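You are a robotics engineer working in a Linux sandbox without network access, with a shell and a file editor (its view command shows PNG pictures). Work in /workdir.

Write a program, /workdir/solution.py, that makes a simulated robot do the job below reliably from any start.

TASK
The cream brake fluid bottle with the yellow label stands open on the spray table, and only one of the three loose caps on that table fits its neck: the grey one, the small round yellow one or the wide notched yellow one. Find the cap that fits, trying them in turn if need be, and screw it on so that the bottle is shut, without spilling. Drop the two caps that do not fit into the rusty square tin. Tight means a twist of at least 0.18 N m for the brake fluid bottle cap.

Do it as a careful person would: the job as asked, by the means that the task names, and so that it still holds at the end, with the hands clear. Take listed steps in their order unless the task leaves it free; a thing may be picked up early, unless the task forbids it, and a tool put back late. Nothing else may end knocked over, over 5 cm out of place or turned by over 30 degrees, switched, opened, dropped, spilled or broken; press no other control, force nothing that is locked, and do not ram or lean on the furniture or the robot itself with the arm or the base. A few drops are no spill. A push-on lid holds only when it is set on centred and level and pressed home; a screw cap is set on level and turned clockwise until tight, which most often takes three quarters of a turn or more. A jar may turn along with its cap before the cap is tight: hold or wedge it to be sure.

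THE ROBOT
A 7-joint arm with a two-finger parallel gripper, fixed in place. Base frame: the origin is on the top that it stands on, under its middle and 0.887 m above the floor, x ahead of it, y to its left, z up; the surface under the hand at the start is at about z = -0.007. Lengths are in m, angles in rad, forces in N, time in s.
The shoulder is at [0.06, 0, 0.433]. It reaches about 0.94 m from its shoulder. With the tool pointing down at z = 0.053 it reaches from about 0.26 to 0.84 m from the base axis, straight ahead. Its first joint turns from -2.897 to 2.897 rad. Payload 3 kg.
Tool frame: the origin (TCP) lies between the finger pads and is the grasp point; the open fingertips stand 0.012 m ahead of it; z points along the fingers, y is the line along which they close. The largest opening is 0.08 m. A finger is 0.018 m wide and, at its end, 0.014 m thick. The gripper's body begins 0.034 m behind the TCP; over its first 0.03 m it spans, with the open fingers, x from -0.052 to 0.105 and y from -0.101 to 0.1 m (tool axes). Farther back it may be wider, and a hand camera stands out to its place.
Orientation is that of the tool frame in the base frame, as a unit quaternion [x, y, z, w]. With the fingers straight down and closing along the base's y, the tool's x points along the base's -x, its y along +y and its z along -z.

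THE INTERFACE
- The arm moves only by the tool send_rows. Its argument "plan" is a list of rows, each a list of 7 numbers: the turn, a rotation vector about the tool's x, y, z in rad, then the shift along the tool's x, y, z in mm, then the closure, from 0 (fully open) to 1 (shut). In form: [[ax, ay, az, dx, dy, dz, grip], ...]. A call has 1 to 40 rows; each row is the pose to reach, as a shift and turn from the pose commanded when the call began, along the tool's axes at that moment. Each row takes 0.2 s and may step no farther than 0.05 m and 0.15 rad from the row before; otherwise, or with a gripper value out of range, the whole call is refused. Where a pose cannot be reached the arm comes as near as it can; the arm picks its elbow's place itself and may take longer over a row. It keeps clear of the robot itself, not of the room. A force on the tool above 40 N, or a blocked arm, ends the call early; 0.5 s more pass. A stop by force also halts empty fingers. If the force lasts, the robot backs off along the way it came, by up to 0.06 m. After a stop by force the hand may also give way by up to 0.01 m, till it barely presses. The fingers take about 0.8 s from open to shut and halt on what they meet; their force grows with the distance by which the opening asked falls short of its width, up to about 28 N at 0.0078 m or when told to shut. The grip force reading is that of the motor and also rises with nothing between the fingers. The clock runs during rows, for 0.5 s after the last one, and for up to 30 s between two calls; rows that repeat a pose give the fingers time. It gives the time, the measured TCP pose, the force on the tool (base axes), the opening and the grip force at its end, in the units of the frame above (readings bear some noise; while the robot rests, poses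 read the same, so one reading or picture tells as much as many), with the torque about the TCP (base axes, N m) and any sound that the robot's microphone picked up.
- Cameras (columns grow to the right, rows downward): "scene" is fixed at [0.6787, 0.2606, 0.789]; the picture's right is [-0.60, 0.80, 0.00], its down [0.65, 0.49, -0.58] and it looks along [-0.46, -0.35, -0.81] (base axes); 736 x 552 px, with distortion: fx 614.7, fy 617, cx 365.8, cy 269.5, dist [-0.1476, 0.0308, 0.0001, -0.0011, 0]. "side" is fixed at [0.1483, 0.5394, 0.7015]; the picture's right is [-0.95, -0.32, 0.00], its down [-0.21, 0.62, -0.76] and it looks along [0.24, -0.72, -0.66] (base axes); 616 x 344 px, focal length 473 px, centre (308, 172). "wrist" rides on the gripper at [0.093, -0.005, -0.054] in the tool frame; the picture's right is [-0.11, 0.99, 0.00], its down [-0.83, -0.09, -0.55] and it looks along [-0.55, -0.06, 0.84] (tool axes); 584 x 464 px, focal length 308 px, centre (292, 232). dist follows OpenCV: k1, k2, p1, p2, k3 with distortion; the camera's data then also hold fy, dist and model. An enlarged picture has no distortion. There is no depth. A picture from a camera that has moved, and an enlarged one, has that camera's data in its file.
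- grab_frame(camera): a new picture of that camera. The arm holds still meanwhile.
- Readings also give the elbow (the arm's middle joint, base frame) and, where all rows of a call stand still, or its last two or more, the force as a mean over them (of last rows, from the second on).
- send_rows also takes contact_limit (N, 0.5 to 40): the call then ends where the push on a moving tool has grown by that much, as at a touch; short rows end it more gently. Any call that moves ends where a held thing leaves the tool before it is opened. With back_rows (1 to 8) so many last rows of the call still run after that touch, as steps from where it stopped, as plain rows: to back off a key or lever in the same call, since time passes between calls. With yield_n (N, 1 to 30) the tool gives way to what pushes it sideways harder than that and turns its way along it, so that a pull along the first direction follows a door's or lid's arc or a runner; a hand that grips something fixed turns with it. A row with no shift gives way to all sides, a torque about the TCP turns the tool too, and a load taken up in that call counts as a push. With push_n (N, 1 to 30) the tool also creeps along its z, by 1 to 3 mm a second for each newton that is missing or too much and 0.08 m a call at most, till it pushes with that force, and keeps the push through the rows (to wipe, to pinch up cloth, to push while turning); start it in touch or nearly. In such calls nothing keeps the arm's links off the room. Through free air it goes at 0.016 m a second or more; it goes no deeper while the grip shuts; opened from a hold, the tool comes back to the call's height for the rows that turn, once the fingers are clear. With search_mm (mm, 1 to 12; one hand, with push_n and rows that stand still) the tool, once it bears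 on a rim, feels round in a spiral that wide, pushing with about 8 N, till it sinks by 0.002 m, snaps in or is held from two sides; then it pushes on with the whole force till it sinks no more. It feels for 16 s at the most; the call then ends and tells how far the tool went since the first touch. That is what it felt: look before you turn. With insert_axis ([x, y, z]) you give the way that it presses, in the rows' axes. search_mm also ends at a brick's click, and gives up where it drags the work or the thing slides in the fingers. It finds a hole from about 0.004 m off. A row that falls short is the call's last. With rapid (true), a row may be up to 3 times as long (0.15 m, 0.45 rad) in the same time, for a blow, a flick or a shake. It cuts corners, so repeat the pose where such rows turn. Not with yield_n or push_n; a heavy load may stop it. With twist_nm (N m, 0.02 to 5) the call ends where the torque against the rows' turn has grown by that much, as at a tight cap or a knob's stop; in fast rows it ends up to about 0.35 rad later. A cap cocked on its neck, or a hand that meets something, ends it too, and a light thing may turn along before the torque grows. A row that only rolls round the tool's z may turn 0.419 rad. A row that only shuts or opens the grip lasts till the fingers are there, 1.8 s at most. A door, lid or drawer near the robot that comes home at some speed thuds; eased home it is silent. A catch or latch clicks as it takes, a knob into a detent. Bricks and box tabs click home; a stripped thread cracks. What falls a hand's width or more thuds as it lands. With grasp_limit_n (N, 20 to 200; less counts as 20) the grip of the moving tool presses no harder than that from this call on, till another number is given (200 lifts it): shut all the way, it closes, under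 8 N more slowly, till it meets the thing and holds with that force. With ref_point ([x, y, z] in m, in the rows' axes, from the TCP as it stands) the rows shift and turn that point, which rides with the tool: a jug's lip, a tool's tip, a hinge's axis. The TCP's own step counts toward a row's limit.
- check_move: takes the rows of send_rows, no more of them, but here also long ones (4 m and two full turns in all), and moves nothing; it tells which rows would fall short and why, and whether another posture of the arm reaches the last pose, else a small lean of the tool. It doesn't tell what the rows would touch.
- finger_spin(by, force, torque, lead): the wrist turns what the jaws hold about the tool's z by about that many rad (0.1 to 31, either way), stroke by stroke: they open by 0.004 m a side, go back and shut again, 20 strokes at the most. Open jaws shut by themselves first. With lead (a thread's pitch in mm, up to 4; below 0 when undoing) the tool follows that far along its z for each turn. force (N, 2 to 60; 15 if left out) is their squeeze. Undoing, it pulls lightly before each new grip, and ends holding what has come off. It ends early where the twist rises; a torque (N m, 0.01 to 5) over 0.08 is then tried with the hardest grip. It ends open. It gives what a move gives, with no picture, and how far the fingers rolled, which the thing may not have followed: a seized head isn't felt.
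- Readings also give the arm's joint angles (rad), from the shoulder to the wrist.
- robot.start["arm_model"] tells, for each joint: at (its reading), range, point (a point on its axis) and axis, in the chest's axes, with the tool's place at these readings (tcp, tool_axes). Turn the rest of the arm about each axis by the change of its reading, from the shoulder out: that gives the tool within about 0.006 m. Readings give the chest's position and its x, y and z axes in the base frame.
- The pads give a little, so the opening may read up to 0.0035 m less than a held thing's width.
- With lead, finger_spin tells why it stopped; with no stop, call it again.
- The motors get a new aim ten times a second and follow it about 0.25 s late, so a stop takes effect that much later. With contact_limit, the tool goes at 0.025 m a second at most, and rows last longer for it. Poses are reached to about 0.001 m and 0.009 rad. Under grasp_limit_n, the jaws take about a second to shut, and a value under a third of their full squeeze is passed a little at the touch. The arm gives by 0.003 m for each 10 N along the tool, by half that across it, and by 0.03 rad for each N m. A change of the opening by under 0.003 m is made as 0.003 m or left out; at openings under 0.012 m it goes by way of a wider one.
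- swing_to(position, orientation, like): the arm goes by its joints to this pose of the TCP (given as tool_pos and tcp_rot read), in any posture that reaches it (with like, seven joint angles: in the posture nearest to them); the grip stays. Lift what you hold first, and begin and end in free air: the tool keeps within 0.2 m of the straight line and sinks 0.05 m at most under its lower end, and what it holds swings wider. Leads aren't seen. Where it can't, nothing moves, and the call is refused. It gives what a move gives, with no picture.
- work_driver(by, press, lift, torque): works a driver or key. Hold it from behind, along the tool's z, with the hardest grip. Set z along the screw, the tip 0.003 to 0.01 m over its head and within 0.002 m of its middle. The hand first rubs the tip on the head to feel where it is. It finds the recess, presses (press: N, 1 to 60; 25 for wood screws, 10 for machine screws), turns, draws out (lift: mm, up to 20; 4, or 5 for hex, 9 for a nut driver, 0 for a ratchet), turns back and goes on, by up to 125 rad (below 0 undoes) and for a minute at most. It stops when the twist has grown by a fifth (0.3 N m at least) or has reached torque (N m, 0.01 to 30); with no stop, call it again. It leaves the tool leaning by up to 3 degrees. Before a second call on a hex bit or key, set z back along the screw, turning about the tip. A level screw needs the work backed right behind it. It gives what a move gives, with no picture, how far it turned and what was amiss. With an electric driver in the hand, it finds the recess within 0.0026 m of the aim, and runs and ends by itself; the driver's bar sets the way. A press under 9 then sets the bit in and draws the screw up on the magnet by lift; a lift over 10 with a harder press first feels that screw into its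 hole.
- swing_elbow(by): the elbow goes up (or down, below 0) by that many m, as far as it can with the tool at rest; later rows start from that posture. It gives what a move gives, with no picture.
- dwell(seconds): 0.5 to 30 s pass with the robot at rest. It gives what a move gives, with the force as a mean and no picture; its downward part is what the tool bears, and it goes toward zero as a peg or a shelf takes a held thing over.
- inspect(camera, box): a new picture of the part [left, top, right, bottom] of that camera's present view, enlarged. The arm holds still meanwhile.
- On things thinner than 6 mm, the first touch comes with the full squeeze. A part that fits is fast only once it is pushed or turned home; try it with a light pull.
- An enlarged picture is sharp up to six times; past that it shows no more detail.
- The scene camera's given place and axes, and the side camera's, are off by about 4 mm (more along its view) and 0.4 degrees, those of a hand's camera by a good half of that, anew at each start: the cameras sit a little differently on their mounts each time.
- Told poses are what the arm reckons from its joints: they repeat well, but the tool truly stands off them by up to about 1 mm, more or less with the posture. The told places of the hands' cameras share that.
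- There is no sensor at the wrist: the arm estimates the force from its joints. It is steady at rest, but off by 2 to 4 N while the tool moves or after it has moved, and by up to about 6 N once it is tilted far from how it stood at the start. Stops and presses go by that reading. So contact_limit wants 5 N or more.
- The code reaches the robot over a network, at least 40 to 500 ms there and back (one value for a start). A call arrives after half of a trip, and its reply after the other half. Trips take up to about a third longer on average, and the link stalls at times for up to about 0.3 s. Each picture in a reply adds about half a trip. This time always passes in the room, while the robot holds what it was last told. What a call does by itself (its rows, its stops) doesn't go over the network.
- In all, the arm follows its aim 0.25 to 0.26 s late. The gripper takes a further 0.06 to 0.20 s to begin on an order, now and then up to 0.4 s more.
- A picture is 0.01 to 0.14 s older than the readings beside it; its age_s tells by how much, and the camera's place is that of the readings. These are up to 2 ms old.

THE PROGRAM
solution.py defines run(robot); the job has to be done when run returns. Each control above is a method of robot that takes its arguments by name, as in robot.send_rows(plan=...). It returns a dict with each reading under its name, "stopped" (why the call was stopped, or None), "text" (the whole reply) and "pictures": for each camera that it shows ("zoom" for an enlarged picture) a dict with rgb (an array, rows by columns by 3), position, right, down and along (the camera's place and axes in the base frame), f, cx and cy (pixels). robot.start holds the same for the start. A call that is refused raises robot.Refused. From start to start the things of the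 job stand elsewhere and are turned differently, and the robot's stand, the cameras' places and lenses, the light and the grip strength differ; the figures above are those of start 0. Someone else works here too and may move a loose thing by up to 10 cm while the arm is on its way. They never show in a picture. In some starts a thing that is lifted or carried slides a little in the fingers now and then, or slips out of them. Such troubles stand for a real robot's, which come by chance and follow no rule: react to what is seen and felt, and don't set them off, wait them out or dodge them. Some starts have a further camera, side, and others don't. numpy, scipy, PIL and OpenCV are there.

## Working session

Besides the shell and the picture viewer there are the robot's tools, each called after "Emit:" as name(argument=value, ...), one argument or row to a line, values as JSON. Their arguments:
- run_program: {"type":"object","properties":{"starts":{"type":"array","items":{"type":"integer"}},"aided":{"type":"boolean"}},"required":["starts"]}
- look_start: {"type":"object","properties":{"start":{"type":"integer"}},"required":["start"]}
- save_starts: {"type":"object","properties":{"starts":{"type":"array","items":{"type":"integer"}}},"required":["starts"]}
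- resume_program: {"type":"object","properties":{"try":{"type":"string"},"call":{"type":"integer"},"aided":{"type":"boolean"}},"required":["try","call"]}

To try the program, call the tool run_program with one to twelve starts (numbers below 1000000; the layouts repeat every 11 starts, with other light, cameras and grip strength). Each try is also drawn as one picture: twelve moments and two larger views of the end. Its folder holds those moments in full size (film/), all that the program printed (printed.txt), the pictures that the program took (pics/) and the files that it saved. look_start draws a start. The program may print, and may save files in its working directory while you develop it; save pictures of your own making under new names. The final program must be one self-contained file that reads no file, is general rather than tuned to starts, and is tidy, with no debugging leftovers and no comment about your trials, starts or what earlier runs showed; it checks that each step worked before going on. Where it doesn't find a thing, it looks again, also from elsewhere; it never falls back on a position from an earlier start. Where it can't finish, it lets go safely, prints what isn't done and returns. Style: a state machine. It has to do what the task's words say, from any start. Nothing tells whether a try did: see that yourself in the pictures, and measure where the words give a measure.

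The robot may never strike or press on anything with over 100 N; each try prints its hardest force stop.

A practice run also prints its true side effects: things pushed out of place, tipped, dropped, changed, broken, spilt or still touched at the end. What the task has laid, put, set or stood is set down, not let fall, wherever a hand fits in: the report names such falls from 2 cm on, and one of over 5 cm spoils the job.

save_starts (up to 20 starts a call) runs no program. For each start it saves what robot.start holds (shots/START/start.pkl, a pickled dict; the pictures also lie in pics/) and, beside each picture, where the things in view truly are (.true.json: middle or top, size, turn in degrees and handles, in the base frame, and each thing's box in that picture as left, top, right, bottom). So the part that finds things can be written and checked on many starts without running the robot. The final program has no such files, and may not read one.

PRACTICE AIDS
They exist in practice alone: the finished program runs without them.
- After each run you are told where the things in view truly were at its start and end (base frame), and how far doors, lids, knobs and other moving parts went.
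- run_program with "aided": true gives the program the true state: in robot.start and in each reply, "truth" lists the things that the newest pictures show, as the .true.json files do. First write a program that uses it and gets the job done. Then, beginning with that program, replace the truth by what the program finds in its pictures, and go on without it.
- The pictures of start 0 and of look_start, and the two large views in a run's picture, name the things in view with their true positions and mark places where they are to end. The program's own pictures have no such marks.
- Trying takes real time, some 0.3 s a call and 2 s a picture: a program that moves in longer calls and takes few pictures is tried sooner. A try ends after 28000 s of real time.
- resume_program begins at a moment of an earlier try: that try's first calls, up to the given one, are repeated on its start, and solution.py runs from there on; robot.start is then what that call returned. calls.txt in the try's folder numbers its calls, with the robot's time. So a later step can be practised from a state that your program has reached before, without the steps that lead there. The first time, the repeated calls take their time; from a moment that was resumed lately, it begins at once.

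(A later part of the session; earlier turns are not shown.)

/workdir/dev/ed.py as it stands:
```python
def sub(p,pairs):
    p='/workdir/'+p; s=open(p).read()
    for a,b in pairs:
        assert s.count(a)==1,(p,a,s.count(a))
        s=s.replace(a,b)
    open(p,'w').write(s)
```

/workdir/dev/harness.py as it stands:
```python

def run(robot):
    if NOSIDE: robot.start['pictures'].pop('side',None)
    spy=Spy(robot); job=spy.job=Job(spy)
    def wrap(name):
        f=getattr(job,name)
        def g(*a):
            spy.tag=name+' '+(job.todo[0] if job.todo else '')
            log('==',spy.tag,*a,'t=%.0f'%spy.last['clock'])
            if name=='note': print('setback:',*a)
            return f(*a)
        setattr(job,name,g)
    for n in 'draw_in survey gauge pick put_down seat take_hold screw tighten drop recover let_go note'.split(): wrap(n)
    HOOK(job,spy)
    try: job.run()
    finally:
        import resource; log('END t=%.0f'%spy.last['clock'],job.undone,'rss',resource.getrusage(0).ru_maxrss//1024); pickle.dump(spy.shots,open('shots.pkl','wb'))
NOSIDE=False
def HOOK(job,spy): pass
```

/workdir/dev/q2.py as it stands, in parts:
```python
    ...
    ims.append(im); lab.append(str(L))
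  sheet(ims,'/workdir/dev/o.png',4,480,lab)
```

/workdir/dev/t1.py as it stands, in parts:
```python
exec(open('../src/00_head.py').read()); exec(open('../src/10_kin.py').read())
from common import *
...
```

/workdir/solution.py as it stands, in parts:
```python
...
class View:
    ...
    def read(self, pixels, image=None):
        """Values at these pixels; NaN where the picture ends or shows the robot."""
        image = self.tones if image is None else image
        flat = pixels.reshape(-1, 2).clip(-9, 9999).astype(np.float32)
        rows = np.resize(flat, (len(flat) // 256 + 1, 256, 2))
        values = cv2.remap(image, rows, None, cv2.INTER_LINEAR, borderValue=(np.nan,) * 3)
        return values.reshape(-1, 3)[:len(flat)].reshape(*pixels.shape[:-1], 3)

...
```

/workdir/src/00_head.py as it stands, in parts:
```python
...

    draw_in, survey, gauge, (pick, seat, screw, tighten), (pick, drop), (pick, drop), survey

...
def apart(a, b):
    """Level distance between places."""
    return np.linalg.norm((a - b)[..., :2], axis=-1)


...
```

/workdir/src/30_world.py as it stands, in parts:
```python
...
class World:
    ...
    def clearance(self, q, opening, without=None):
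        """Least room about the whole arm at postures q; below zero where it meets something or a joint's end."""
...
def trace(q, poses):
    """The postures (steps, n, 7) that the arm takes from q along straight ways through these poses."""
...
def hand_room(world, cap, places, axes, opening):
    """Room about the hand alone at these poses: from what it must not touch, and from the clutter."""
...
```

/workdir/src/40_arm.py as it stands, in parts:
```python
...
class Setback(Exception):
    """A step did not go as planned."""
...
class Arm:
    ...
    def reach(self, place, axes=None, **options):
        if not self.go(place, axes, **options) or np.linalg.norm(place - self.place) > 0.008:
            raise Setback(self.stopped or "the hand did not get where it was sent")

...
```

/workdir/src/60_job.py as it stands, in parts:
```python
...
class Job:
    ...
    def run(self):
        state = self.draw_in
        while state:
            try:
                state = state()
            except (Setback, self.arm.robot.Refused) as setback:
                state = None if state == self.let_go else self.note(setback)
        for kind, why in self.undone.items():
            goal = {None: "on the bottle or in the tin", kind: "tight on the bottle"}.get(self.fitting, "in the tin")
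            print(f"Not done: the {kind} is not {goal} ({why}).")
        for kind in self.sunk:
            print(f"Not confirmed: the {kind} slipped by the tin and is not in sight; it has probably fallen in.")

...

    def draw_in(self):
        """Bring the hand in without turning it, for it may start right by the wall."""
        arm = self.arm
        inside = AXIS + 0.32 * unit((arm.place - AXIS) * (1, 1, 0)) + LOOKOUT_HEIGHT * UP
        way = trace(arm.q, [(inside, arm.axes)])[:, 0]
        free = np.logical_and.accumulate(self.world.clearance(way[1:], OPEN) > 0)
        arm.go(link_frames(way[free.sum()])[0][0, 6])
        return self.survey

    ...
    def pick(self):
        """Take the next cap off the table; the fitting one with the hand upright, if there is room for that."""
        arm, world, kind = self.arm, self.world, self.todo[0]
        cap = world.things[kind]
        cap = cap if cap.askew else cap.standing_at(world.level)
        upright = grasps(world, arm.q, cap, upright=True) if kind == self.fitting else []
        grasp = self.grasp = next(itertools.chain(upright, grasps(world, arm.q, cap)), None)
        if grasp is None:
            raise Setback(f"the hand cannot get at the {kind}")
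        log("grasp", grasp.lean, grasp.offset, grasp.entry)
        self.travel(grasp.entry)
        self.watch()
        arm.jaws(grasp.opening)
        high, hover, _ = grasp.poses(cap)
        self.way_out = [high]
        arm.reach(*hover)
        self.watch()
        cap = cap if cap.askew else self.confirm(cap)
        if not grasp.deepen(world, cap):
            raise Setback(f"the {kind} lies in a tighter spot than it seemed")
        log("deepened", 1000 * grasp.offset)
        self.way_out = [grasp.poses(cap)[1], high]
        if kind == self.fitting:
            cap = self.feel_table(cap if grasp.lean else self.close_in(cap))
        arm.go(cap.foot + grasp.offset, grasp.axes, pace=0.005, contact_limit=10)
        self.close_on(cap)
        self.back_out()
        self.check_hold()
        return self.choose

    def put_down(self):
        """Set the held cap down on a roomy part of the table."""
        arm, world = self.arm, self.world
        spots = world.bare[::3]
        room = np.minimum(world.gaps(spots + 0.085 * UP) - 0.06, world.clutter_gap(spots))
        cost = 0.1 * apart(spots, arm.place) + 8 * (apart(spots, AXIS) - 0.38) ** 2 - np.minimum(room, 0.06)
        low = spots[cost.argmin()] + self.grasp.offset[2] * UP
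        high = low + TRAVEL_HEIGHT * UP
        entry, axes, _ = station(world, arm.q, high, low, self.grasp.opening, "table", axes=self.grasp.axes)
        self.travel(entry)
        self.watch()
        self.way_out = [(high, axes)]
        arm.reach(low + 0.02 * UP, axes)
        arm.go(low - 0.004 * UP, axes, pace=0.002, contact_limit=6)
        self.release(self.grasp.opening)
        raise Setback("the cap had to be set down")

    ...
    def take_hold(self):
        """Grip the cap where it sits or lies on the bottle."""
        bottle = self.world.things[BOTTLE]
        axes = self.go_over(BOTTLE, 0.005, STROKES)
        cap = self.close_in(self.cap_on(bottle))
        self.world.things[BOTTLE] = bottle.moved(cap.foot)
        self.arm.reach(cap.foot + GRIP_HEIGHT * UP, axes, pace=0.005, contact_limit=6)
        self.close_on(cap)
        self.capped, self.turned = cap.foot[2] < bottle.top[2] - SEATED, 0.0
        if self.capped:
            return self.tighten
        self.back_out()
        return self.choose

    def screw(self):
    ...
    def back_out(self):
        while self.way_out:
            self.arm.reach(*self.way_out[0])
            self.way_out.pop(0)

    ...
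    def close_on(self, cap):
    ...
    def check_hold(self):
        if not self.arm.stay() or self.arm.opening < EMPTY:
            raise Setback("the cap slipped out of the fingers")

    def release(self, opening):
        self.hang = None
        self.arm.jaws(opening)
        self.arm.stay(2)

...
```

```bash
cd /workdir && cat > /tmp/e.py <<'E'
import sys; sys.path.insert(0,'/workdir/dev')
from ed import sub
sub('src/60_job.py',[
("""        self.close_on(cap)
        self.back_out()
        self.check_hold()
        return self.choose

""","""        self.close_on(cap)
        return self.draw_out if np.linalg.norm(grasp.offset[:2]) > 0.007 else self.lift

    def draw_out(self):
        \"\"\"A cap that could only be pinched by its edge is drawn out of its tight spot, to be gripped anew.\"\"\"
        arm, world, grasp = self.arm, self.world, self.grasp
        out = arm.place + grasp.back * (1, 1, 0)
        way = trace(arm.q, [(out, grasp.axes)])[1:, 0]
        tidy = hand_room(world, self.known[self.todo[0]], out, grasp.axes, grasp.opening)[1]
        if apart(out, arm.place) < 0.02 or min(world.clearance(way, grasp.opening).min(), tidy) < 0:
            return self.lift
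        arm.reach(out, grasp.axes, pace=0.005, contact_limit=10)
        self.release(grasp.opening)
        raise Setback("the cap had to be drawn out")

    def lift(self):
        self.back_out()
        self.check_hold()
        return self.choose

"""),
("""        if self.capped:
            return self.tighten
        self.back_out()
        return self.choose
""","""        return self.tighten if self.capped else self.lift
"""),
("""    def draw_in(self):""","""    def retract(self):"""),("state = self.draw_in","state = self.retract"),
])
sub('src/00_head.py',[("draw_in, survey, gauge, (pick, seat, screw, tighten), (pick, drop), (pick, drop), survey","retract, survey, gauge, (pick, lift, seat, screw, tighten), (pick, lift, drop), (pick, lift, drop), survey")])
sub('dev/harness.py',[("'draw_in survey","'retract draw_out survey")])
E
python3 /tmp/e.py; ./build
```

```text
1518 lines
```

Emit:
run_program(
  starts=[107,140,151,162],
  aided=true,
)

```text
start 107: the program ran to its end; ended at 360 s after 286 calls; force stops 1, the hardest at 48 N; side effects: none; picture: runs/045_start107/film.png
truly, at the start (base frame, m): brake fluid bottle middle [0.093, 0.317, 0.066], turned 137.0 degrees; reservoir cap middle [0.16, 0.038, 0.001], turned 10.0 degrees; rusty brush tin middle [0.263, 0.346, 0.056], turned 99.0 degrees; oil filler cap middle [0.156, 0.49, 0.004], turned 64.0 degrees
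truly, at the end (base frame, m): brake fluid bottle middle [0.093, 0.314, 0.066], turned 117.0 degrees; reservoir cap middle [0.284, 0.354, 0.016], turned 106.0 degrees; rusty brush tin middle [0.263, 0.346, 0.056], turned 99.0 degrees; oil filler cap middle [0.258, 0.344, 0.006], turned 34.0 degrees; brake fluid bottle cap middle [0.093, 0.314, 0.136], turned 168.0 degrees
The small yellow cap is on the bottle, tightened to about 0.21 N m.
setback: the cap had to be drawn out

start 140: the program ran to its end; ended at 378 s after 288 calls; force stops 2, the hardest at 48 N; side effects: none; picture: runs/045_start140/film.png
truly, at the start (base frame, m): brake fluid bottle middle [0.093, 0.317, 0.066], turned 137.0 degrees; reservoir cap middle [0.16, 0.038, 0.001], turned 10.0 degrees; rusty brush tin middle [0.263, 0.346, 0.056], turned 99.0 degrees; oil filler cap middle [0.156, 0.49, 0.004], turned 64.0 degrees; waxing sponge middle [0.437, 0.197, 0.011]; sanding block middle [0.396, 0.342, 0.009], turned -80.0 degrees; primer foam pad middle [0.42, -0.002, 0.011]; brake fluid bottle cap middle [0.281, 0.006, 0.001], turned -46.0 degrees
truly, at the end (base frame, m): brake fluid bottle middle [0.093, 0.315, 0.066], turned 121.0 degrees; reservoir cap middle [0.298, 0.383, 0.021], turned 83.0 degrees; rusty brush tin middle [0.263, 0.346, 0.056], turned 99.0 degrees; oil filler cap middle [0.26, 0.348, 0.006], turned 51.0 degrees; brake fluid bottle cap middle [0.093, 0.315, 0.136], turned 179.0 degrees
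The small yellow cap is on the bottle, tightened to about 0.27 N m.
setback: the cap had to be drawn out

start 151: the program ran to its end; ended at 471 s after 314 calls; force stops 1, the hardest at 40 N; side effects: none; picture: runs/045_start151/film.png
truly, at the start (base frame, m): brake fluid bottle middle [0.093, 0.317, 0.066], turned 137.0 degrees; reservoir cap middle [0.16, 0.038, 0.001], turned 10.0 degrees; rusty brush tin middle [0.263, 0.346, 0.056], turned 99.0 degrees; oil filler cap middle [0.156, 0.49, 0.004], turned 64.0 degrees; waxing sponge middle [0.437, 0.197, 0.011]; primer foam pad middle [0.42, -0.002, 0.011]; brake fluid bottle cap middle [0.281, 0.006, 0.001], turned -46.0 degrees; sanding block middle [0.396, 0.342, 0.009], turned -80.0 degrees
truly, at the end (base frame, m): brake fluid bottle middle [0.093, 0.315, 0.066], turned 118.0 degrees; reservoir cap middle [0.3, 0.367, 0.022], turned 132.0 degrees; rusty brush tin middle [0.263, 0.346, 0.056], turned 99.0 degrees; oil filler cap middle [0.256, 0.35, 0.006], turned 50.0 degrees; brake fluid bottle cap middle [0.093, 0.315, 0.136], turned 177.0 degrees
The small yellow cap is on the bottle, tightened to about 0.22 N m.
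setback: the hand cannot get at the grey cap
setback: the cap had to be drawn out

start 162: the program ran to its end; ended at 854 s after 428 calls; force stops 0; side effects: none; picture: runs/045_start162/film.png
truly, at the start (base frame, m): brake fluid bottle middle [0.093, 0.317, 0.066], turned 137.0 degrees; reservoir cap middle [0.16, 0.038, 0.001], turned 10.0 degrees; rusty brush tin middle [0.263, 0.346, 0.056], turned 99.0 degrees; oil filler cap middle [0.156, 0.49, 0.004], turned 64.0 degrees; sanding block middle [0.396, 0.342, 0.009], turned -80.0 degrees; waxing sponge middle [0.437, 0.197, 0.011]
truly, at the end (base frame, m): brake fluid bottle middle [0.093, 0.314, 0.066], turned 116.0 degrees; reservoir cap middle [0.259, 0.35, 0.023], turned 59.0 degrees; rusty brush tin middle [0.263, 0.346, 0.056], turned 99.0 degrees; oil filler cap middle [0.271, 0.352, 0.006], turned 21.0 degrees; brake fluid bottle cap middle [0.093, 0.314, 0.136], turned -46.0 degrees
truly, parts that move: curing oven door turns from 0 (shut) to 105 (open) degrees: 0 at the start, 0 to 0 on the way, 0 at the end
The small yellow cap is on the bottle, tightened to about 0.21 N m.
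setback: the bottle has been moved
setback: stopped in row 5: the held thing left the tool; the commanded pose is now the measured one
setback: the cap had to be drawn out
setback: the cap slipped out of the fingers
setback: the fingers missed the grey cap
```

```bash
cd /workdir && ./build final && wc -l solution.py && awk 'length>120' solution.py | head && python -c "import ast;ast.parse(open('solution.py').read())" && grep -n "log(\|truth\|open(" solution.py | head
```

```text
1451 lines
1451 solution.py
297:        red, green, blue = np.moveaxis(np.log(np.maximum(rgb - haze.astype(np.float32), 5)), -1, 0)
```

```bash
cd /workdir && sed -n 1,520p solution.py
```

```text
"""Screw the cap that fits onto the brake fluid bottle and drop the two other caps into the tin.

The state machine is the class Job, at the end of the file. When all goes well it runs through

    retract, survey, gauge, (pick, lift, seat, screw, tighten), (pick, lift, drop), (pick, lift, drop), survey

with choose deciding what comes next. A step that fails its check leads through recover to a new survey.
"""
import copy
import itertools
from dataclasses import dataclass, replace

import cv2
import numpy as np
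from scipy import ndimage
from scipy.spatial import cKDTree
from scipy.spatial.transform import Rotation

UP = np.array([0.0, 0.0, 1.0])
CUBE = np.array(list(itertools.product((-1.0, 1.0), repeat=3)))


def unit(v):
    return v / np.maximum(np.linalg.norm(v, axis=-1, keepdims=True), 1e-12)


def dot(a, b):
    return np.sum(a * b, axis=-1)


def apart(a, b):
    """Level distance between places."""
    return np.linalg.norm((a - b)[..., :2], axis=-1)


def heading(angle):
    """Level unit vector(s) at this angle from the base's x."""
    return np.stack([np.cos(angle), np.sin(angle), np.zeros_like(angle, float)], axis=-1)


def ring(count):
    return heading(np.arange(count) * 2 * np.pi / count)


def turn(rotvec):
    return Rotation.from_rotvec(rotvec).as_matrix()


def rotvec(matrix):
    return Rotation.from_matrix(matrix).as_rotvec()


def hand_down(camera_side, lean=0.0, lean_to=0.0):
    """Tool axes with the fingers down and the camera on the given side, then leant over."""
    upright = turn(UP * camera_side) @ np.diag([1.0, -1.0, -1.0])
    return turn(heading(lean_to + np.pi / 2) * lean) @ upright


# ---------------------------------------------------------------- the arm's kinematics and shape

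AXIS = np.array([0.06, 0.0, 0.0])
SHOULDER = AXIS + 0.433 * UP
UPPER_ARM, ELBOW_OFFSET, FOREARM, WRIST_OFFSET, HAND_LENGTH = 0.316, 0.0825, 0.384, 0.088, 0.207
JOINT_LOW = np.array([-2.862, -1.728, -2.862, 0.105, -2.862, -0.576, -3.648])
JOINT_HIGH = np.array([2.862, 1.728, 2.862, 3.025, 2.862, 3.124, 2.077])
PLATE_CENTRE, PLATE_HALF = np.array([-0.021, 0.046, 0.085]), np.array([0.171, 0.174, 0.015])
POST = np.array([-0.163, 0.173, 0.1])


def link_frames(q):
    """Origins (n, 7, 3) and axes (n, 7, 3, 3) of the links; z is the joint's axis, the last is the tool."""
    q = np.atleast_2d(q)
    steps = [  # from one link to the next: offset, axes at a joint angle of zero
        (SHOULDER, np.eye(3)),
        ((0, 0, 0), [[1, 0, 0], [0, 0, 1], [0, -1, 0]]),
        ((0, -UPPER_ARM, 0), [[1, 0, 0], [0, 0, -1], [0, 1, 0]]),
        ((ELBOW_OFFSET, 0, 0), [[1, 0, 0], [0, 0, 1], [0, -1, 0]]),
        ((-ELBOW_OFFSET, -FOREARM, 0), [[1, 0, 0], [0, 0, -1], [0, 1, 0]]),
        ((0, 0, 0), [[1, 0, 0], [0, 0, 1], [0, -1, 0]]),
        ((-WRIST_OFFSET, -HAND_LENGTH, 0), [[1, 0, 0], [0, 0, -1], [0, 1, 0]]),
    ]
    origin, axes = np.zeros((len(q), 3)), np.broadcast_to(np.eye(3), (len(q), 3, 3))
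    origins, frames = [], []
    for (offset, zero), angle in zip(steps, q.T):
        origin = origin + axes @ np.asarray(offset, float)
        x, y, z = np.moveaxis(axes @ np.asarray(zero, float), -1, 0)
        cos, sin = np.cos(angle)[:, None], np.sin(angle)[:, None]
        axes = np.stack([x * cos + y * sin, y * cos - x * sin, z], axis=-1)
        origins.append(origin)
        frames.append(axes)
    return np.stack(origins, axis=1), np.stack(frames, axis=1)


def postures(place, axes, count=120):
    """All joint vectors (n, 7), sampled along the last joint's range, that put the tool at this pose."""
    def angle(a, b, axis):
        return np.arctan2(dot(np.cross(a, b), axis), dot(a, b))

    q7 = np.tile(np.linspace(JOINT_LOW[6], JOINT_HIGH[6], count), 4)
    side = np.repeat([1.0, -1.0, 1.0, -1.0], count)
    flip = np.repeat([1.0, 1.0, -1.0, -1.0], count)
    x6 = np.outer(np.cos(q7), axes[:, 0]) - np.outer(np.sin(q7), axes[:, 1])
    z6 = np.cross(axes[:, 2], x6)
    reach = place - HAND_LENGTH * axes[:, 2] + WRIST_OFFSET * x6 - SHOULDER
    span = np.linalg.norm(reach, axis=1)
    upper, lower = np.hypot(UPPER_ARM, ELBOW_OFFSET), np.hypot(FOREARM, ELBOW_OFFSET)
    with np.errstate(invalid="ignore", divide="ignore"):
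        bend = np.arccos((span ** 2 + lower ** 2 - upper ** 2) / (2 * span * lower))
        bend += np.arctan2(ELBOW_OFFSET, FOREARM)
        ahead, across = reach @ axes[:, 2], -dot(reach, x6)
        q6 = np.arctan2(across, ahead) + side * np.arccos(span * np.cos(bend) / np.hypot(ahead, across))
    z5 = np.outer(np.cos(q6), axes[:, 2]) - np.sin(q6)[:, None] * x6
    z4 = unit(np.cross(reach, z5))
    x4 = np.cross(z4, z5)
    elbow = reach - FOREARM * z5 + ELBOW_OFFSET * x4
    z3 = (UPPER_ARM * elbow - ELBOW_OFFSET * np.cross(z4, elbow)) / upper ** 2
    q1 = np.arctan2(flip * z3[:, 1], flip * z3[:, 0])
    q2 = flip * np.arccos(np.clip(z3[:, 2], -1, 1))
    q = np.stack([q1, q2, angle(heading(q1 + np.pi / 2), z4, z3), angle(z3, z5, z4), angle(z4, z6, z5),
                  (q6 + np.pi) % (2 * np.pi) - np.pi, q7], axis=1)
    return q[np.all((q >= JOINT_LOW) & (q <= JOINT_HIGH), axis=1)]


def follow(q, place, axes, steps):
    """Postures (steps, n, 7) of least joint travel as the tool goes straight from postures q to a pose."""
    q = np.atleast_2d(q)
    path = []
    for left in range(steps, 0, -1):
        origins, frames = link_frames(q)
        aim = origins[:, 6] + (place - origins[:, 6]) / left
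        aim_axes = turn(rotvec(axes @ frames[:, 6].swapaxes(1, 2)) / left) @ frames[:, 6]
        for _ in range(2):
            spin = frames[..., 2]
            jacobian = np.concatenate([np.cross(spin, origins[:, 6:] - origins), spin], axis=2)
            error = np.hstack([aim - origins[:, 6], rotvec(aim_axes @ frames[:, 6].swapaxes(1, 2))])
            gram = jacobian.swapaxes(1, 2) @ jacobian + 1e-5 * np.eye(6)
            q = q + (jacobian @ np.linalg.solve(gram, error[..., None]))[..., 0]
            origins, frames = link_frames(q)
        path.append(q)


def balls(link, radius, xs, ys, zs):
    return [(link, x, y, z, radius) for x, y, z in itertools.product(xs, ys, zs)]


def rod(link, radius, start, end, count):
    return [(link, *centre, radius) for centre in np.linspace(start, end, count)]


def arm_shape(opening):
    """The arm and hand as balls (link, x, y, z, radius)."""
    camera = np.array([0.0925, 0.0, -0.065])
    housing = camera + 0.0075 * CUBE @ turn([0, 0.6, 0])
    pads = np.array([-1.0, 1.0]) * (opening / 2 + 0.007)
    knuckles = np.array([-1.0, 1.0]) * (opening / 2 + 0.018)
    return np.array(
        rod(0, 0.058, (0, 0, -0.19), (0, -0.02, -0.08), 4) + rod(0, 0.056, (0, -0.04, -0.04), (0, -0.075, 0), 3)
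        + rod(1, 0.056, (0, 0, 0.075), (0, -0.04, 0.04), 3) + rod(1, 0.057, (0, -0.08, 0.02), (0, -0.19, 0), 4)
        + rod(2, 0.057, (0, 0, -0.1), (0.0825, 0.055, 0), 5)
        + rod(3, 0.057, (0, 0, -0.055), (-0.0825, -0.1, 0), 5)
        + rod(4, 0.055, (0, 0, -0.25), (0, 0.01, -0.21), 2) + rod(4, 0.04, (0, 0.05, -0.17), (0, 0.075, -0.13), 2)
        + balls(4, 0.026, (-0.014, 0.014), (0.09,), (-0.11, -0.08, -0.05)) + balls(4, 0.05, (0,), (0.04, 0.08), (0,))
        + rod(5, 0.048, (0, 0, 0), (-0.088, 0.01, 0), 4) + balls(5, 0.047, (-0.088,), (-0.025, 0.04), (0,))
        + balls(6, 0.047, (0,), (0,), (-0.16, -0.135))
        + balls(6, 0.018, (-0.027, 0.027), (-0.015, 0.015), (-0.12,))
        + balls(6, 0.02, (-0.018, 0.018), (-0.05, -0.072), (-0.125,))
        + balls(6, 0.012, (0,), (0.06, 0.08, 0.095), (-0.108,))
        + balls(6, 0.025, (0,), np.linspace(-0.078, 0.078, 7), (-0.083,))
        + balls(6, 0.012, (-0.008, 0.008), np.linspace(-0.092, 0.092, 13), (-0.045,))
        + balls(6, 0.012, (-0.01, 0.01), (-0.092, 0.092), (-0.063,))
        + balls(6, 0.02, (-0.036,), (0,), (-0.063,))
        + balls(6, 0.002, (-0.051,), (-0.015, 0, 0.015), (-0.045, -0.079))
        + rod(6, 0.008, (0.035, 0, -0.09), camera, 6) + [(6, *corner, 0.006) for corner in housing]
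        + balls(6, 0.011, (0,), knuckles, (-0.026,)) + balls(6, 0.01, (0,), (pads + knuckles) / 2, (-0.012,))
        + balls(6, 0.003, (-0.007, 0.007), np.r_[pads - 0.004, pads + 0.004], (-0.003, 0.009)))


def box_gap(points, centre, half, yaw=0.0):
    """Signed distance from points to an upright box."""
    over = np.abs((points - centre) @ turn(UP * yaw)) - half
    return np.linalg.norm(np.maximum(over, 0), axis=-1) + np.minimum(over.max(axis=-1), 0)


def column_gap(points, centre, radius, top):
    """Signed distance from points to an upright cylinder that reaches up to top."""
    out = np.hypot(points[..., 0] - centre[0], points[..., 1] - centre[1]) - radius
    above = points[..., 2] - top
    return np.hypot(np.maximum(out, 0), np.maximum(above, 0)) + np.minimum(np.maximum(out, above), 0)


def stand_gap(points):
    """Distance to the robot's own plate, pedestal, base and camera post."""
    flare = np.interp(points[..., 2], (0.15, 0.25), (0.092, 0.075))
    return np.minimum.reduce([
        box_gap(points, PLATE_CENTRE, PLATE_HALF),
        column_gap(points, SHOULDER, flare, 0.25),
        box_gap(points, (0.0, 0.0, 0.12), (0.09, 0.09, 0.04)),
        column_gap(points, (0.0, 0.0), 0.11, 0.07),
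        column_gap(points, POST, 0.03, 1.3)])


def ball_centres(q, shape):
    """Where the balls of a shape are (n, balls, 3) at postures q."""
    origins, frames = link_frames(q)
    link = shape[:, 0].astype(int)
    return origins[:, link] + np.einsum("nbij,bj->nbi", frames[:, link], shape[:, 1:4])


# ---------------------------------------------------------------- the things of the job

BOTTLE, TIN = "bottle", "tin"
SMALL, NOTCHED, GREY = CAPS = ("small yellow cap", "notched yellow cap", "grey cap")

# Half width (for a vessel, of its mouth) and height: a first guess, which the cameras then correct.
ROUGH_SIZE = {TIN: (0.060, 0.125), BOTTLE: (0.0113, 0.145),
              SMALL: (0.017, 0.014), NOTCHED: (0.024, 0.020), GREY: (0.026, 0.014)}
BELLY = 2.85        # the bottle is about so many times as wide as its mouth
TIN_WALL = 0.003


@dataclass
class Thing:
    kind: str
    foot: np.ndarray
    radius: float
    height: float
    yaw: float = 0.0
    doubt_z: float = 0.006          # how far a new measurement may move its foot up or down
    doubt_size: float = 0.05        # and by what share it may change its size
    confirmed: bool = False         # measured from near by
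    askew: bool = False             # a cap that does not lie flat on the table; its place is known only roughly

    @property
    def top(self):
        return self.foot + self.height * UP

    @property
    def measures(self):
        return np.r_[self.foot, self.radius, self.height, self.yaw]

    def moved(self, place):
        return replace(self, foot=np.r_[place[:2], self.foot[2]])

    def standing_at(self, level):
        return replace(self, foot=np.r_[self.foot[:2], level])

    def gap(self, points):
        """Signed distance of points from the thing."""
        if self.kind == TIN:
            return box_gap(points, self.foot, (self.radius + TIN_WALL, self.radius + TIN_WALL, self.height), self.yaw)
        if self.kind == BOTTLE:
            return np.minimum(column_gap(points, self.foot, BELLY * self.radius, self.foot[2] + 0.78 * self.height),
                              column_gap(points, self.foot, 2 * self.radius, self.top[2] + 0.003))
        return column_gap(points, self.foot, self.radius, self.top[2])

    def hull(self, spare):
        """Points whose convex hull holds the thing, with so much to spare at its sides."""
        rim = np.sqrt(2) * heading(self.yaw + np.pi * np.arange(0.25, 2, 0.5)) if self.kind == TIN else ring(16)
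        tiers = ((0, BELLY), (0.68, BELLY), (1.02, 1.5)) if self.kind == BOTTLE else ((0, 1), (1, 1))
        return np.vstack([self.foot + up * self.height * UP + (wide * self.radius + spare) * rim for up, wide in tiers])

    def outline(self, eye, count):
        """Points on the thing's outline (a vessel's mouth) as seen from eye, and their level outward normals."""
        normals = spokes = ring(count)
        if self.kind == TIN:
            normals = heading(self.yaw + np.arange(count) * 4 // count * np.pi / 2)
            spokes = normals + np.tile(np.linspace(-0.75, 0.75, count // 4), 4)[:, None] * np.cross(UP, normals)
        far_side = ((eye - self.foot) @ normals.T < self.radius) | (self.kind not in CAPS)
        return self.foot[..., None, :] + self.radius * spokes + far_side[..., None] * self.height * UP, normals


# ---------------------------------------------------------------- pictures

LIGHT, RED, YELLOW = 0, 1, 2


class View:
    """A picture as log brightness, redness and yellowness; the last two hardly change in shadow.

    The robot, which is white and grey, gives the colour balance and is then blanked out.
    """

    def __init__(self, camera, picture, tool_axes, robot_hulls, white=None, mount=None):
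        """mount is the shift and turn, in the tool's axes, by which the hand's camera is known to sit off."""
        self.camera, self.on_hand = camera, camera == "wrist"
        self.holder = tool_axes if self.on_hand else np.eye(3)
        shift, spin = np.zeros((2, 3)) if mount is None else mount.reshape(2, 3) @ self.holder.T
        self.doubts = np.repeat((0.004, 0.007), 3) * (0.02 if mount is not None else 0.6 if self.on_hand else 1.0)
        self.place = np.array(picture["position"], float) + shift
        self.axes = np.array([picture["right"], picture["down"], picture["along"]], float) @ turn(spin).T
        self.focal = np.array([picture["f"], picture.get("fy") or picture["f"]], float)
        self.middle = np.array([picture["cx"], picture["cy"]], float) - 0.5
        self.lens = picture.get("dist")
        rgb = cv2.GaussianBlur(np.asarray(picture["rgb"], np.float32), (0, 0), 0.9)
        haze = 0.65 * np.minimum(np.percentile(rgb[::3, ::3], 0.1, axis=(0, 1)), 60)
        red, green, blue = np.moveaxis(np.log(np.maximum(rgb - haze.astype(np.float32), 5)), -1, 0)
        self.tones = np.dstack([green, red - green, green - blue])
        robot = self.cover(robot_hulls)
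        self.white = np.median(self.tones[robot], axis=0) * (0, 1, 1) if white is None else white
        self.tones -= self.white.astype(np.float32)
        self.tones[robot] = np.nan

    def project(self, points):
        """Pixels of points; those behind the camera or far out of its field land outside the picture."""
        x, y, depth = np.moveaxis((points - self.place) @ self.axes.T, -1, 0)
        x, y = x / np.maximum(depth, 1e-3), y / np.maximum(depth, 1e-3)
        if self.lens is not None:
            k1, k2, p1, p2, k3 = self.lens
            r2 = np.minimum(x * x + y * y, 1.2)
            gain, xy = 1 + r2 * (k1 + r2 * (k2 + r2 * k3)), np.clip(x * y, -1, 1)
            x, y = (x * gain + 2 * p1 * xy + p2 * (r2 + 2 * np.minimum(x * x, 1)),
                    y * gain + 2 * p2 * xy + p1 * (r2 + 2 * np.minimum(y * y, 1)))
        return np.stack([x, y], axis=-1) * self.focal + self.middle

    def cover(self, hulls):
        """Mask of the pixels that these convex bodies cover."""
        mask = np.zeros(self.tones.shape[:2], np.uint8)
        for hull in hulls:
            hull = hull[(hull - self.place) @ self.axes[2] > 0.01]
            if len(hull) > 2:
                cv2.fillConvexPoly(mask, cv2.convexHull(np.round(self.project(hull)).astype(np.int32)), 1)
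        return mask > 0

    def read(self, pixels, image=None):
        """Values at these pixels; NaN where the picture ends or shows the robot."""
        image = self.tones if image is None else image
        flat = pixels.reshape(-1, 2).clip(-9, 9999).astype(np.float32)
        rows = np.resize(flat, (len(flat) // 256 + 1, 256, 2))
        values = cv2.remap(image, rows, None, cv2.INTER_LINEAR, borderValue=(np.nan,) * 3)
        return values.reshape(-1, 3)[:len(flat)].reshape(*pixels.shape[:-1], 3)

    def at(self, points):
        return self.read(self.project(points))

    def without(self, things):
        """A copy in which these things are blanked out."""
        other = copy.copy(self)
        hidden = self.cover([thing.hull(0.003 if thing.kind in CAPS else 0.007) for thing in things])
        other.tones = np.where(hidden[..., None], np.float32("nan"), self.tones)
        return other


def finger_hulls(q, opening, spare):
    """Point clouds whose convex hulls cover the fingers in a picture."""
    origins, frames = link_frames(q)
    pad = (0, opening / 2 + 0.007, 0.003) + CUBE * np.add((0.0095, 0.007, 0.0105), spare)
    root = (0, opening / 2 + 0.02, -0.03) + CUBE * np.add((0.012, 0.009, 0.006), spare)
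    return [origins[0, 6] + np.vstack([pad, root]) * (1, side, 1) @ frames[0, 6].T for side in (-1, 1)]


def body_hulls(q, opening, from_hand):
    """The same for the arm and its stand."""
    shape = arm_shape(opening)
    if from_hand:
        shape = shape[shape[:, 0] < 6]
    globe = np.vstack([unit(CUBE), ring(8), np.roll(ring(8), 1, axis=1), np.roll(ring(8), 2, axis=1)])
    hulls = [centre + 1.1 * radius * globe for centre, radius in zip(ball_centres(q, shape)[0], shape[:, 4])]
    foot = np.vstack([AXIS + 0.1 * UP + 0.08 * ring(12), (-0.01, 0, 0.13) + CUBE * (0.09, 0.09, 0.03),
                      SHOULDER - 0.18 * UP + 0.06 * ring(12)])
    post = [POST + height * UP + CUBE * (0.028, 0.028, 0.05) for height in np.arange(0.05, 1.1, 0.1)]
    return hulls + post + [foot, PLATE_CENTRE + CUBE * (PLATE_HALF + 0.003)]


def grid(middle, reach, step):
    """Level square of points (rows along y, columns along x) about a middle."""
    ticks = np.arange(-round(reach / step), round(reach / step) + 1) * step
    x, y = np.meshgrid(ticks, ticks)
    return np.dstack([x, y, np.zeros_like(x)]) + middle


def seen_mean(values, axis, least=1e-9):
    """Mean of the values that are not NaN, as if there were at least so many of them."""
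    seen = np.isfinite(values)
    return np.where(seen, values, 0).sum(axis) / np.maximum(seen.sum(axis), least)


# ---------------------------------------------------------------- the table and the room

def ramp(value, zero, one):
    return np.clip((value - zero) / (one - zero), 0, 1)


def table_share(views, points, least=1.0):
    """From 0 to 1: how far the pictures show the table's own warm tone at these points."""
    tones = np.array([view.at(points) for view in views])
    red, yellow = tones[..., RED], tones[..., YELLOW]
    return seen_mean(ramp(red, 0.03, 0.07) * ramp(red, 0.45, 0.35) * ramp(yellow, 0.36, 0.28), 0, least)


def find_borders(views, level):
    """Straight lines where the warm table tops give way to grey, as (outward normal, distance).

    The first is the foot of the wall, which is pale; the feet of furniture at the sides are sought square to it.
    """
    step, near = 0.01, 0.2
    blurred = [cv2.blur(view.tones, (3, 3)) for view in views]
    out, along = np.meshgrid(np.arange(near, 1.0, step), np.arange(-1.0, 1.0, step), indexing="ij")

    def longest(angle, wall):
        points = out[..., None] * heading(angle) + along[..., None] * heading(angle + np.pi / 2) + level * UP
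        tones = np.array([view.read(view.project(points), image) for view, image in zip(views, blurred)])
        inner, outer = tones[:, :-3], tones[:, 3:]
        beyond = np.roll(outer, -4, axis=1)
        edge = (ramp((inner - outer) @ contrast(GREY), 0.04, 0.12) * ramp(outer[..., RED], 0.11, 0.06)
                * ramp(inner[..., YELLOW], 0.45, 0.25) * ramp(outer[..., YELLOW], 0.22, 0.14))
        edge *= ramp((beyond - inner)[..., LIGHT], -0.45, -0.05) if wall else ramp(beyond[..., RED], 0.11, 0.06)
        distances = out[:-3, 0] + 1.5 * step
        lengths = ndimage.uniform_filter1d(seen_mean(edge, 0).sum(axis=1) * step, 3) * ramp(distances, 1.0, 0.6)
        best = np.argmax(lengths * (distances > (0.4 if wall else 0.24)))
        return lengths[best], angle, distances[best]

    _, angle, _ = max(longest(a, True) for a in np.radians(np.arange(0, 360, 2.0)))
    length, angle, distance = max(longest(angle + a, True) for a in np.radians(np.arange(-1.5, 2, 0.5)))
    if length < 0.2:
        return []
    ends = [longest(angle + quarter, False) for quarter in (np.pi / 2, -np.pi / 2)]
    return [(heading(angle), distance)] + [(heading(a), d) for length, a, d in ends if length > 0.17]


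def map_table(views, level, things):
    """The points of the table that are bare, and those that bear something other than the things of the job."""
    points = grid(AXIS + level * UP, 0.7, 0.005)
    views = [view.without(things) for view in views if view.on_hand]
    seen = np.any([np.isfinite(view.at(points + 0.025 * UP)[..., LIGHT]) for view in views], axis=0)
    odd = ndimage.median_filter(seen & (table_share(views, points + 0.025 * UP) < 0.4), 3)
    odd = ndimage.binary_opening(odd, np.ones((4, 4)))
    return points[seen & ~odd], points[odd]


# ---------------------------------------------------------------- finding things by their outlines

RAGGED = {TIN: 0.0015, NOTCHED: 0.001}      # how far a rolled or notched rim strays from its plain outline
BIGGEST_LUMP = 1e-4                         # m^3: a cap, blur and all, is smaller; a sponge of its colour is not


def contrast(kind):
    """The mix of tones that rises outward across the outline of this kind of thing."""
    return np.array((0, 1, 0.5) if kind == GREY else (0, 0, -1) if kind in CAPS else (1, 0, 0), np.float32)


def votes(view, kind, points, normals, margin):
    """From -1 to 1 for each point of an outline: how well the tones of the top and of its background suit a kind."""
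    tops = points * (1, 1, 0) + points[..., 2].max(initial=-1) * UP
    inner, outer = view.at(tops - margin * normals), view.at(points + margin * normals)
    rise = (outer - inner) @ contrast(kind)
    if kind == GREY:
        suits = ramp(rise, 0.0, 0.13) * ramp(np.abs(inner[..., RED]), 0.17, 0.09)
    elif kind in CAPS:
        suits = ramp(rise, 0.06, 0.3) * ramp(rise / np.maximum(inner[..., YELLOW], 0.01), 0.2, 0.5)
    else:
        suits = ramp(rise, -0.04, 0.4) * (ramp(inner[..., RED], -0.04, 0.08) if kind == TIN else 1)
    return 2 * suits - 1


def poll(view, things, margin):
    """For a thing tried on many feet at once: the mean vote of each outline, and the share of it in view."""
    points, normals = things.outline(view.place, 16)
    cast = votes(view, things.kind, points, normals, margin)
    if things.kind == BOTTLE:       # its cream shoulder is, like the grey cap, less red than the table
        shoulder = points + 0.02 * normals - 0.045 * UP
        cast = np.hstack([cast, 0.4 + 0.6 * votes(view, GREY, shoulder, normals, 0.012)])
    return np.nan_to_num(cast).mean(axis=1), np.isfinite(cast).mean(axis=1)


def candidates(views, like, reach):
    """The likeliest places over the table, within reach of its foot, for a thing like this one."""
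    kind, middle = like.kind, like.foot
    step, margin = {TIN: (0.008, 0.01), BOTTLE: (0.004, 0.004)}.get(kind, (0.004, 0.006))
    feet = grid(middle, reach, step)
    free = ndimage.uniform_filter(table_share(views, feet), round(0.3 / step)) > 0.15
    free &= stand_gap(feet + min(like.height, 0.08) * UP) > like.radius / 2
    free &= (np.linalg.norm(feet - middle, axis=-1) < reach) & (feet[..., 0] > POST[0])
    yaws = np.radians(np.arange(0, 90, 15 if kind == TIN else 90))
    total, weight = np.zeros((2, len(yaws), *free.shape))
    batches = np.array_split(feet[free], free.sum() // 5000 + 1)
    for view, (layer, yaw) in itertools.product(views, enumerate(yaws)):
        maps = np.zeros((2, *free.shape))
        maps[:, free] = np.hstack([poll(view, replace(like, foot=batch, yaw=yaw), margin) for batch in batches])
        leeway = 2 * round(0.004 * (1 + (not view.on_hand) + (kind not in CAPS)) / step) + 1
        maps = ndimage.maximum_filter(maps, (1, leeway, leeway)) * (1.0 if view.on_hand else 0.6)
        total[layer] += maps[0]
        weight[layer] += maps[1]
    chance = np.where(free, ndimage.uniform_filter(total / (weight + 0.7), (1, 3, 3)), -1)
    found, least = [], max(0.12, 0.6 * chance.max())
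    while len(found) < 3 and chance.max() > least:
        layer, row, column = np.unravel_index(chance.argmax(), chance.shape)
        found.append((chance.max(), replace(like, foot=feet[row, column], yaw=yaws[layer])))
        chance[:, np.linalg.norm(feet - feet[row, column], axis=-1) < 8 * step] = -1
    return found


def sight(view, thing, reach):
    """Seek a thing's outline within reach of where it should be: for each of its points the edge found, or NaN."""
    points, normals = thing.outline(view.place, 96)
    margin = min(0.3 * thing.radius, 0.008)
    shifts = grid(np.zeros(3), reach, margin / 3)
    cast = np.dstack([votes(view, thing.kind, points[::2] + shifts[..., None, :], normals[::2], part * margin)
                      for part in (0.3, 0.6, 1)])
    scores = ndimage.gaussian_filter(seen_mean(cast, -1, 0.3 * cast.shape[-1]), 0.6)
    best = np.unravel_index(np.argmax(scores - 0.1 * dot(shifts, shifts) / reach ** 2), scores.shape)
    offsets = np.linspace(-margin, margin, 81)
    lines = (points + shifts[best])[:, None] + offsets[:, None] * normals[:, None]
    blur = (1.5, 6) if thing.kind == GREY else (0.6, 2.5)
    slopes = ndimage.gaussian_filter(view.at(lines) @ contrast(thing.kind), blur, order=(0, 1),
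                                     mode=("wrap", "nearest"), truncate=2.5)
    steepest = np.nan_to_num(slopes * (1 - 0.5 * (offsets / margin) ** 2), nan=-1).argmax(axis=1)
    edges = lines[np.arange(len(lines)), steepest]
    suits = np.fmax(*(votes(view, thing.kind, edges, normals, part * margin) for part in (0.25, 0.7))) > -0.1
    return np.where((suits & np.isfinite(slopes[:, 28:-28]).all(axis=1))[:, None], edges, np.nan)


def adjust(guess, thing, sightings, doubts):
    """Robust least squares: bring a thing's outline onto the edges seen, letting the cameras sit off a little.

    doubts tell how far the foot's x, y, z, the radius, the height and the yaw may lie from the guess.
    Gives the thing, for each camera by how much it sits off, and for each sighting the share of edges that agree.
    """
    cameras = {view.camera: view.doubts for view, _ in sightings}
    spread = np.concatenate([doubts, *cameras.values()])
```

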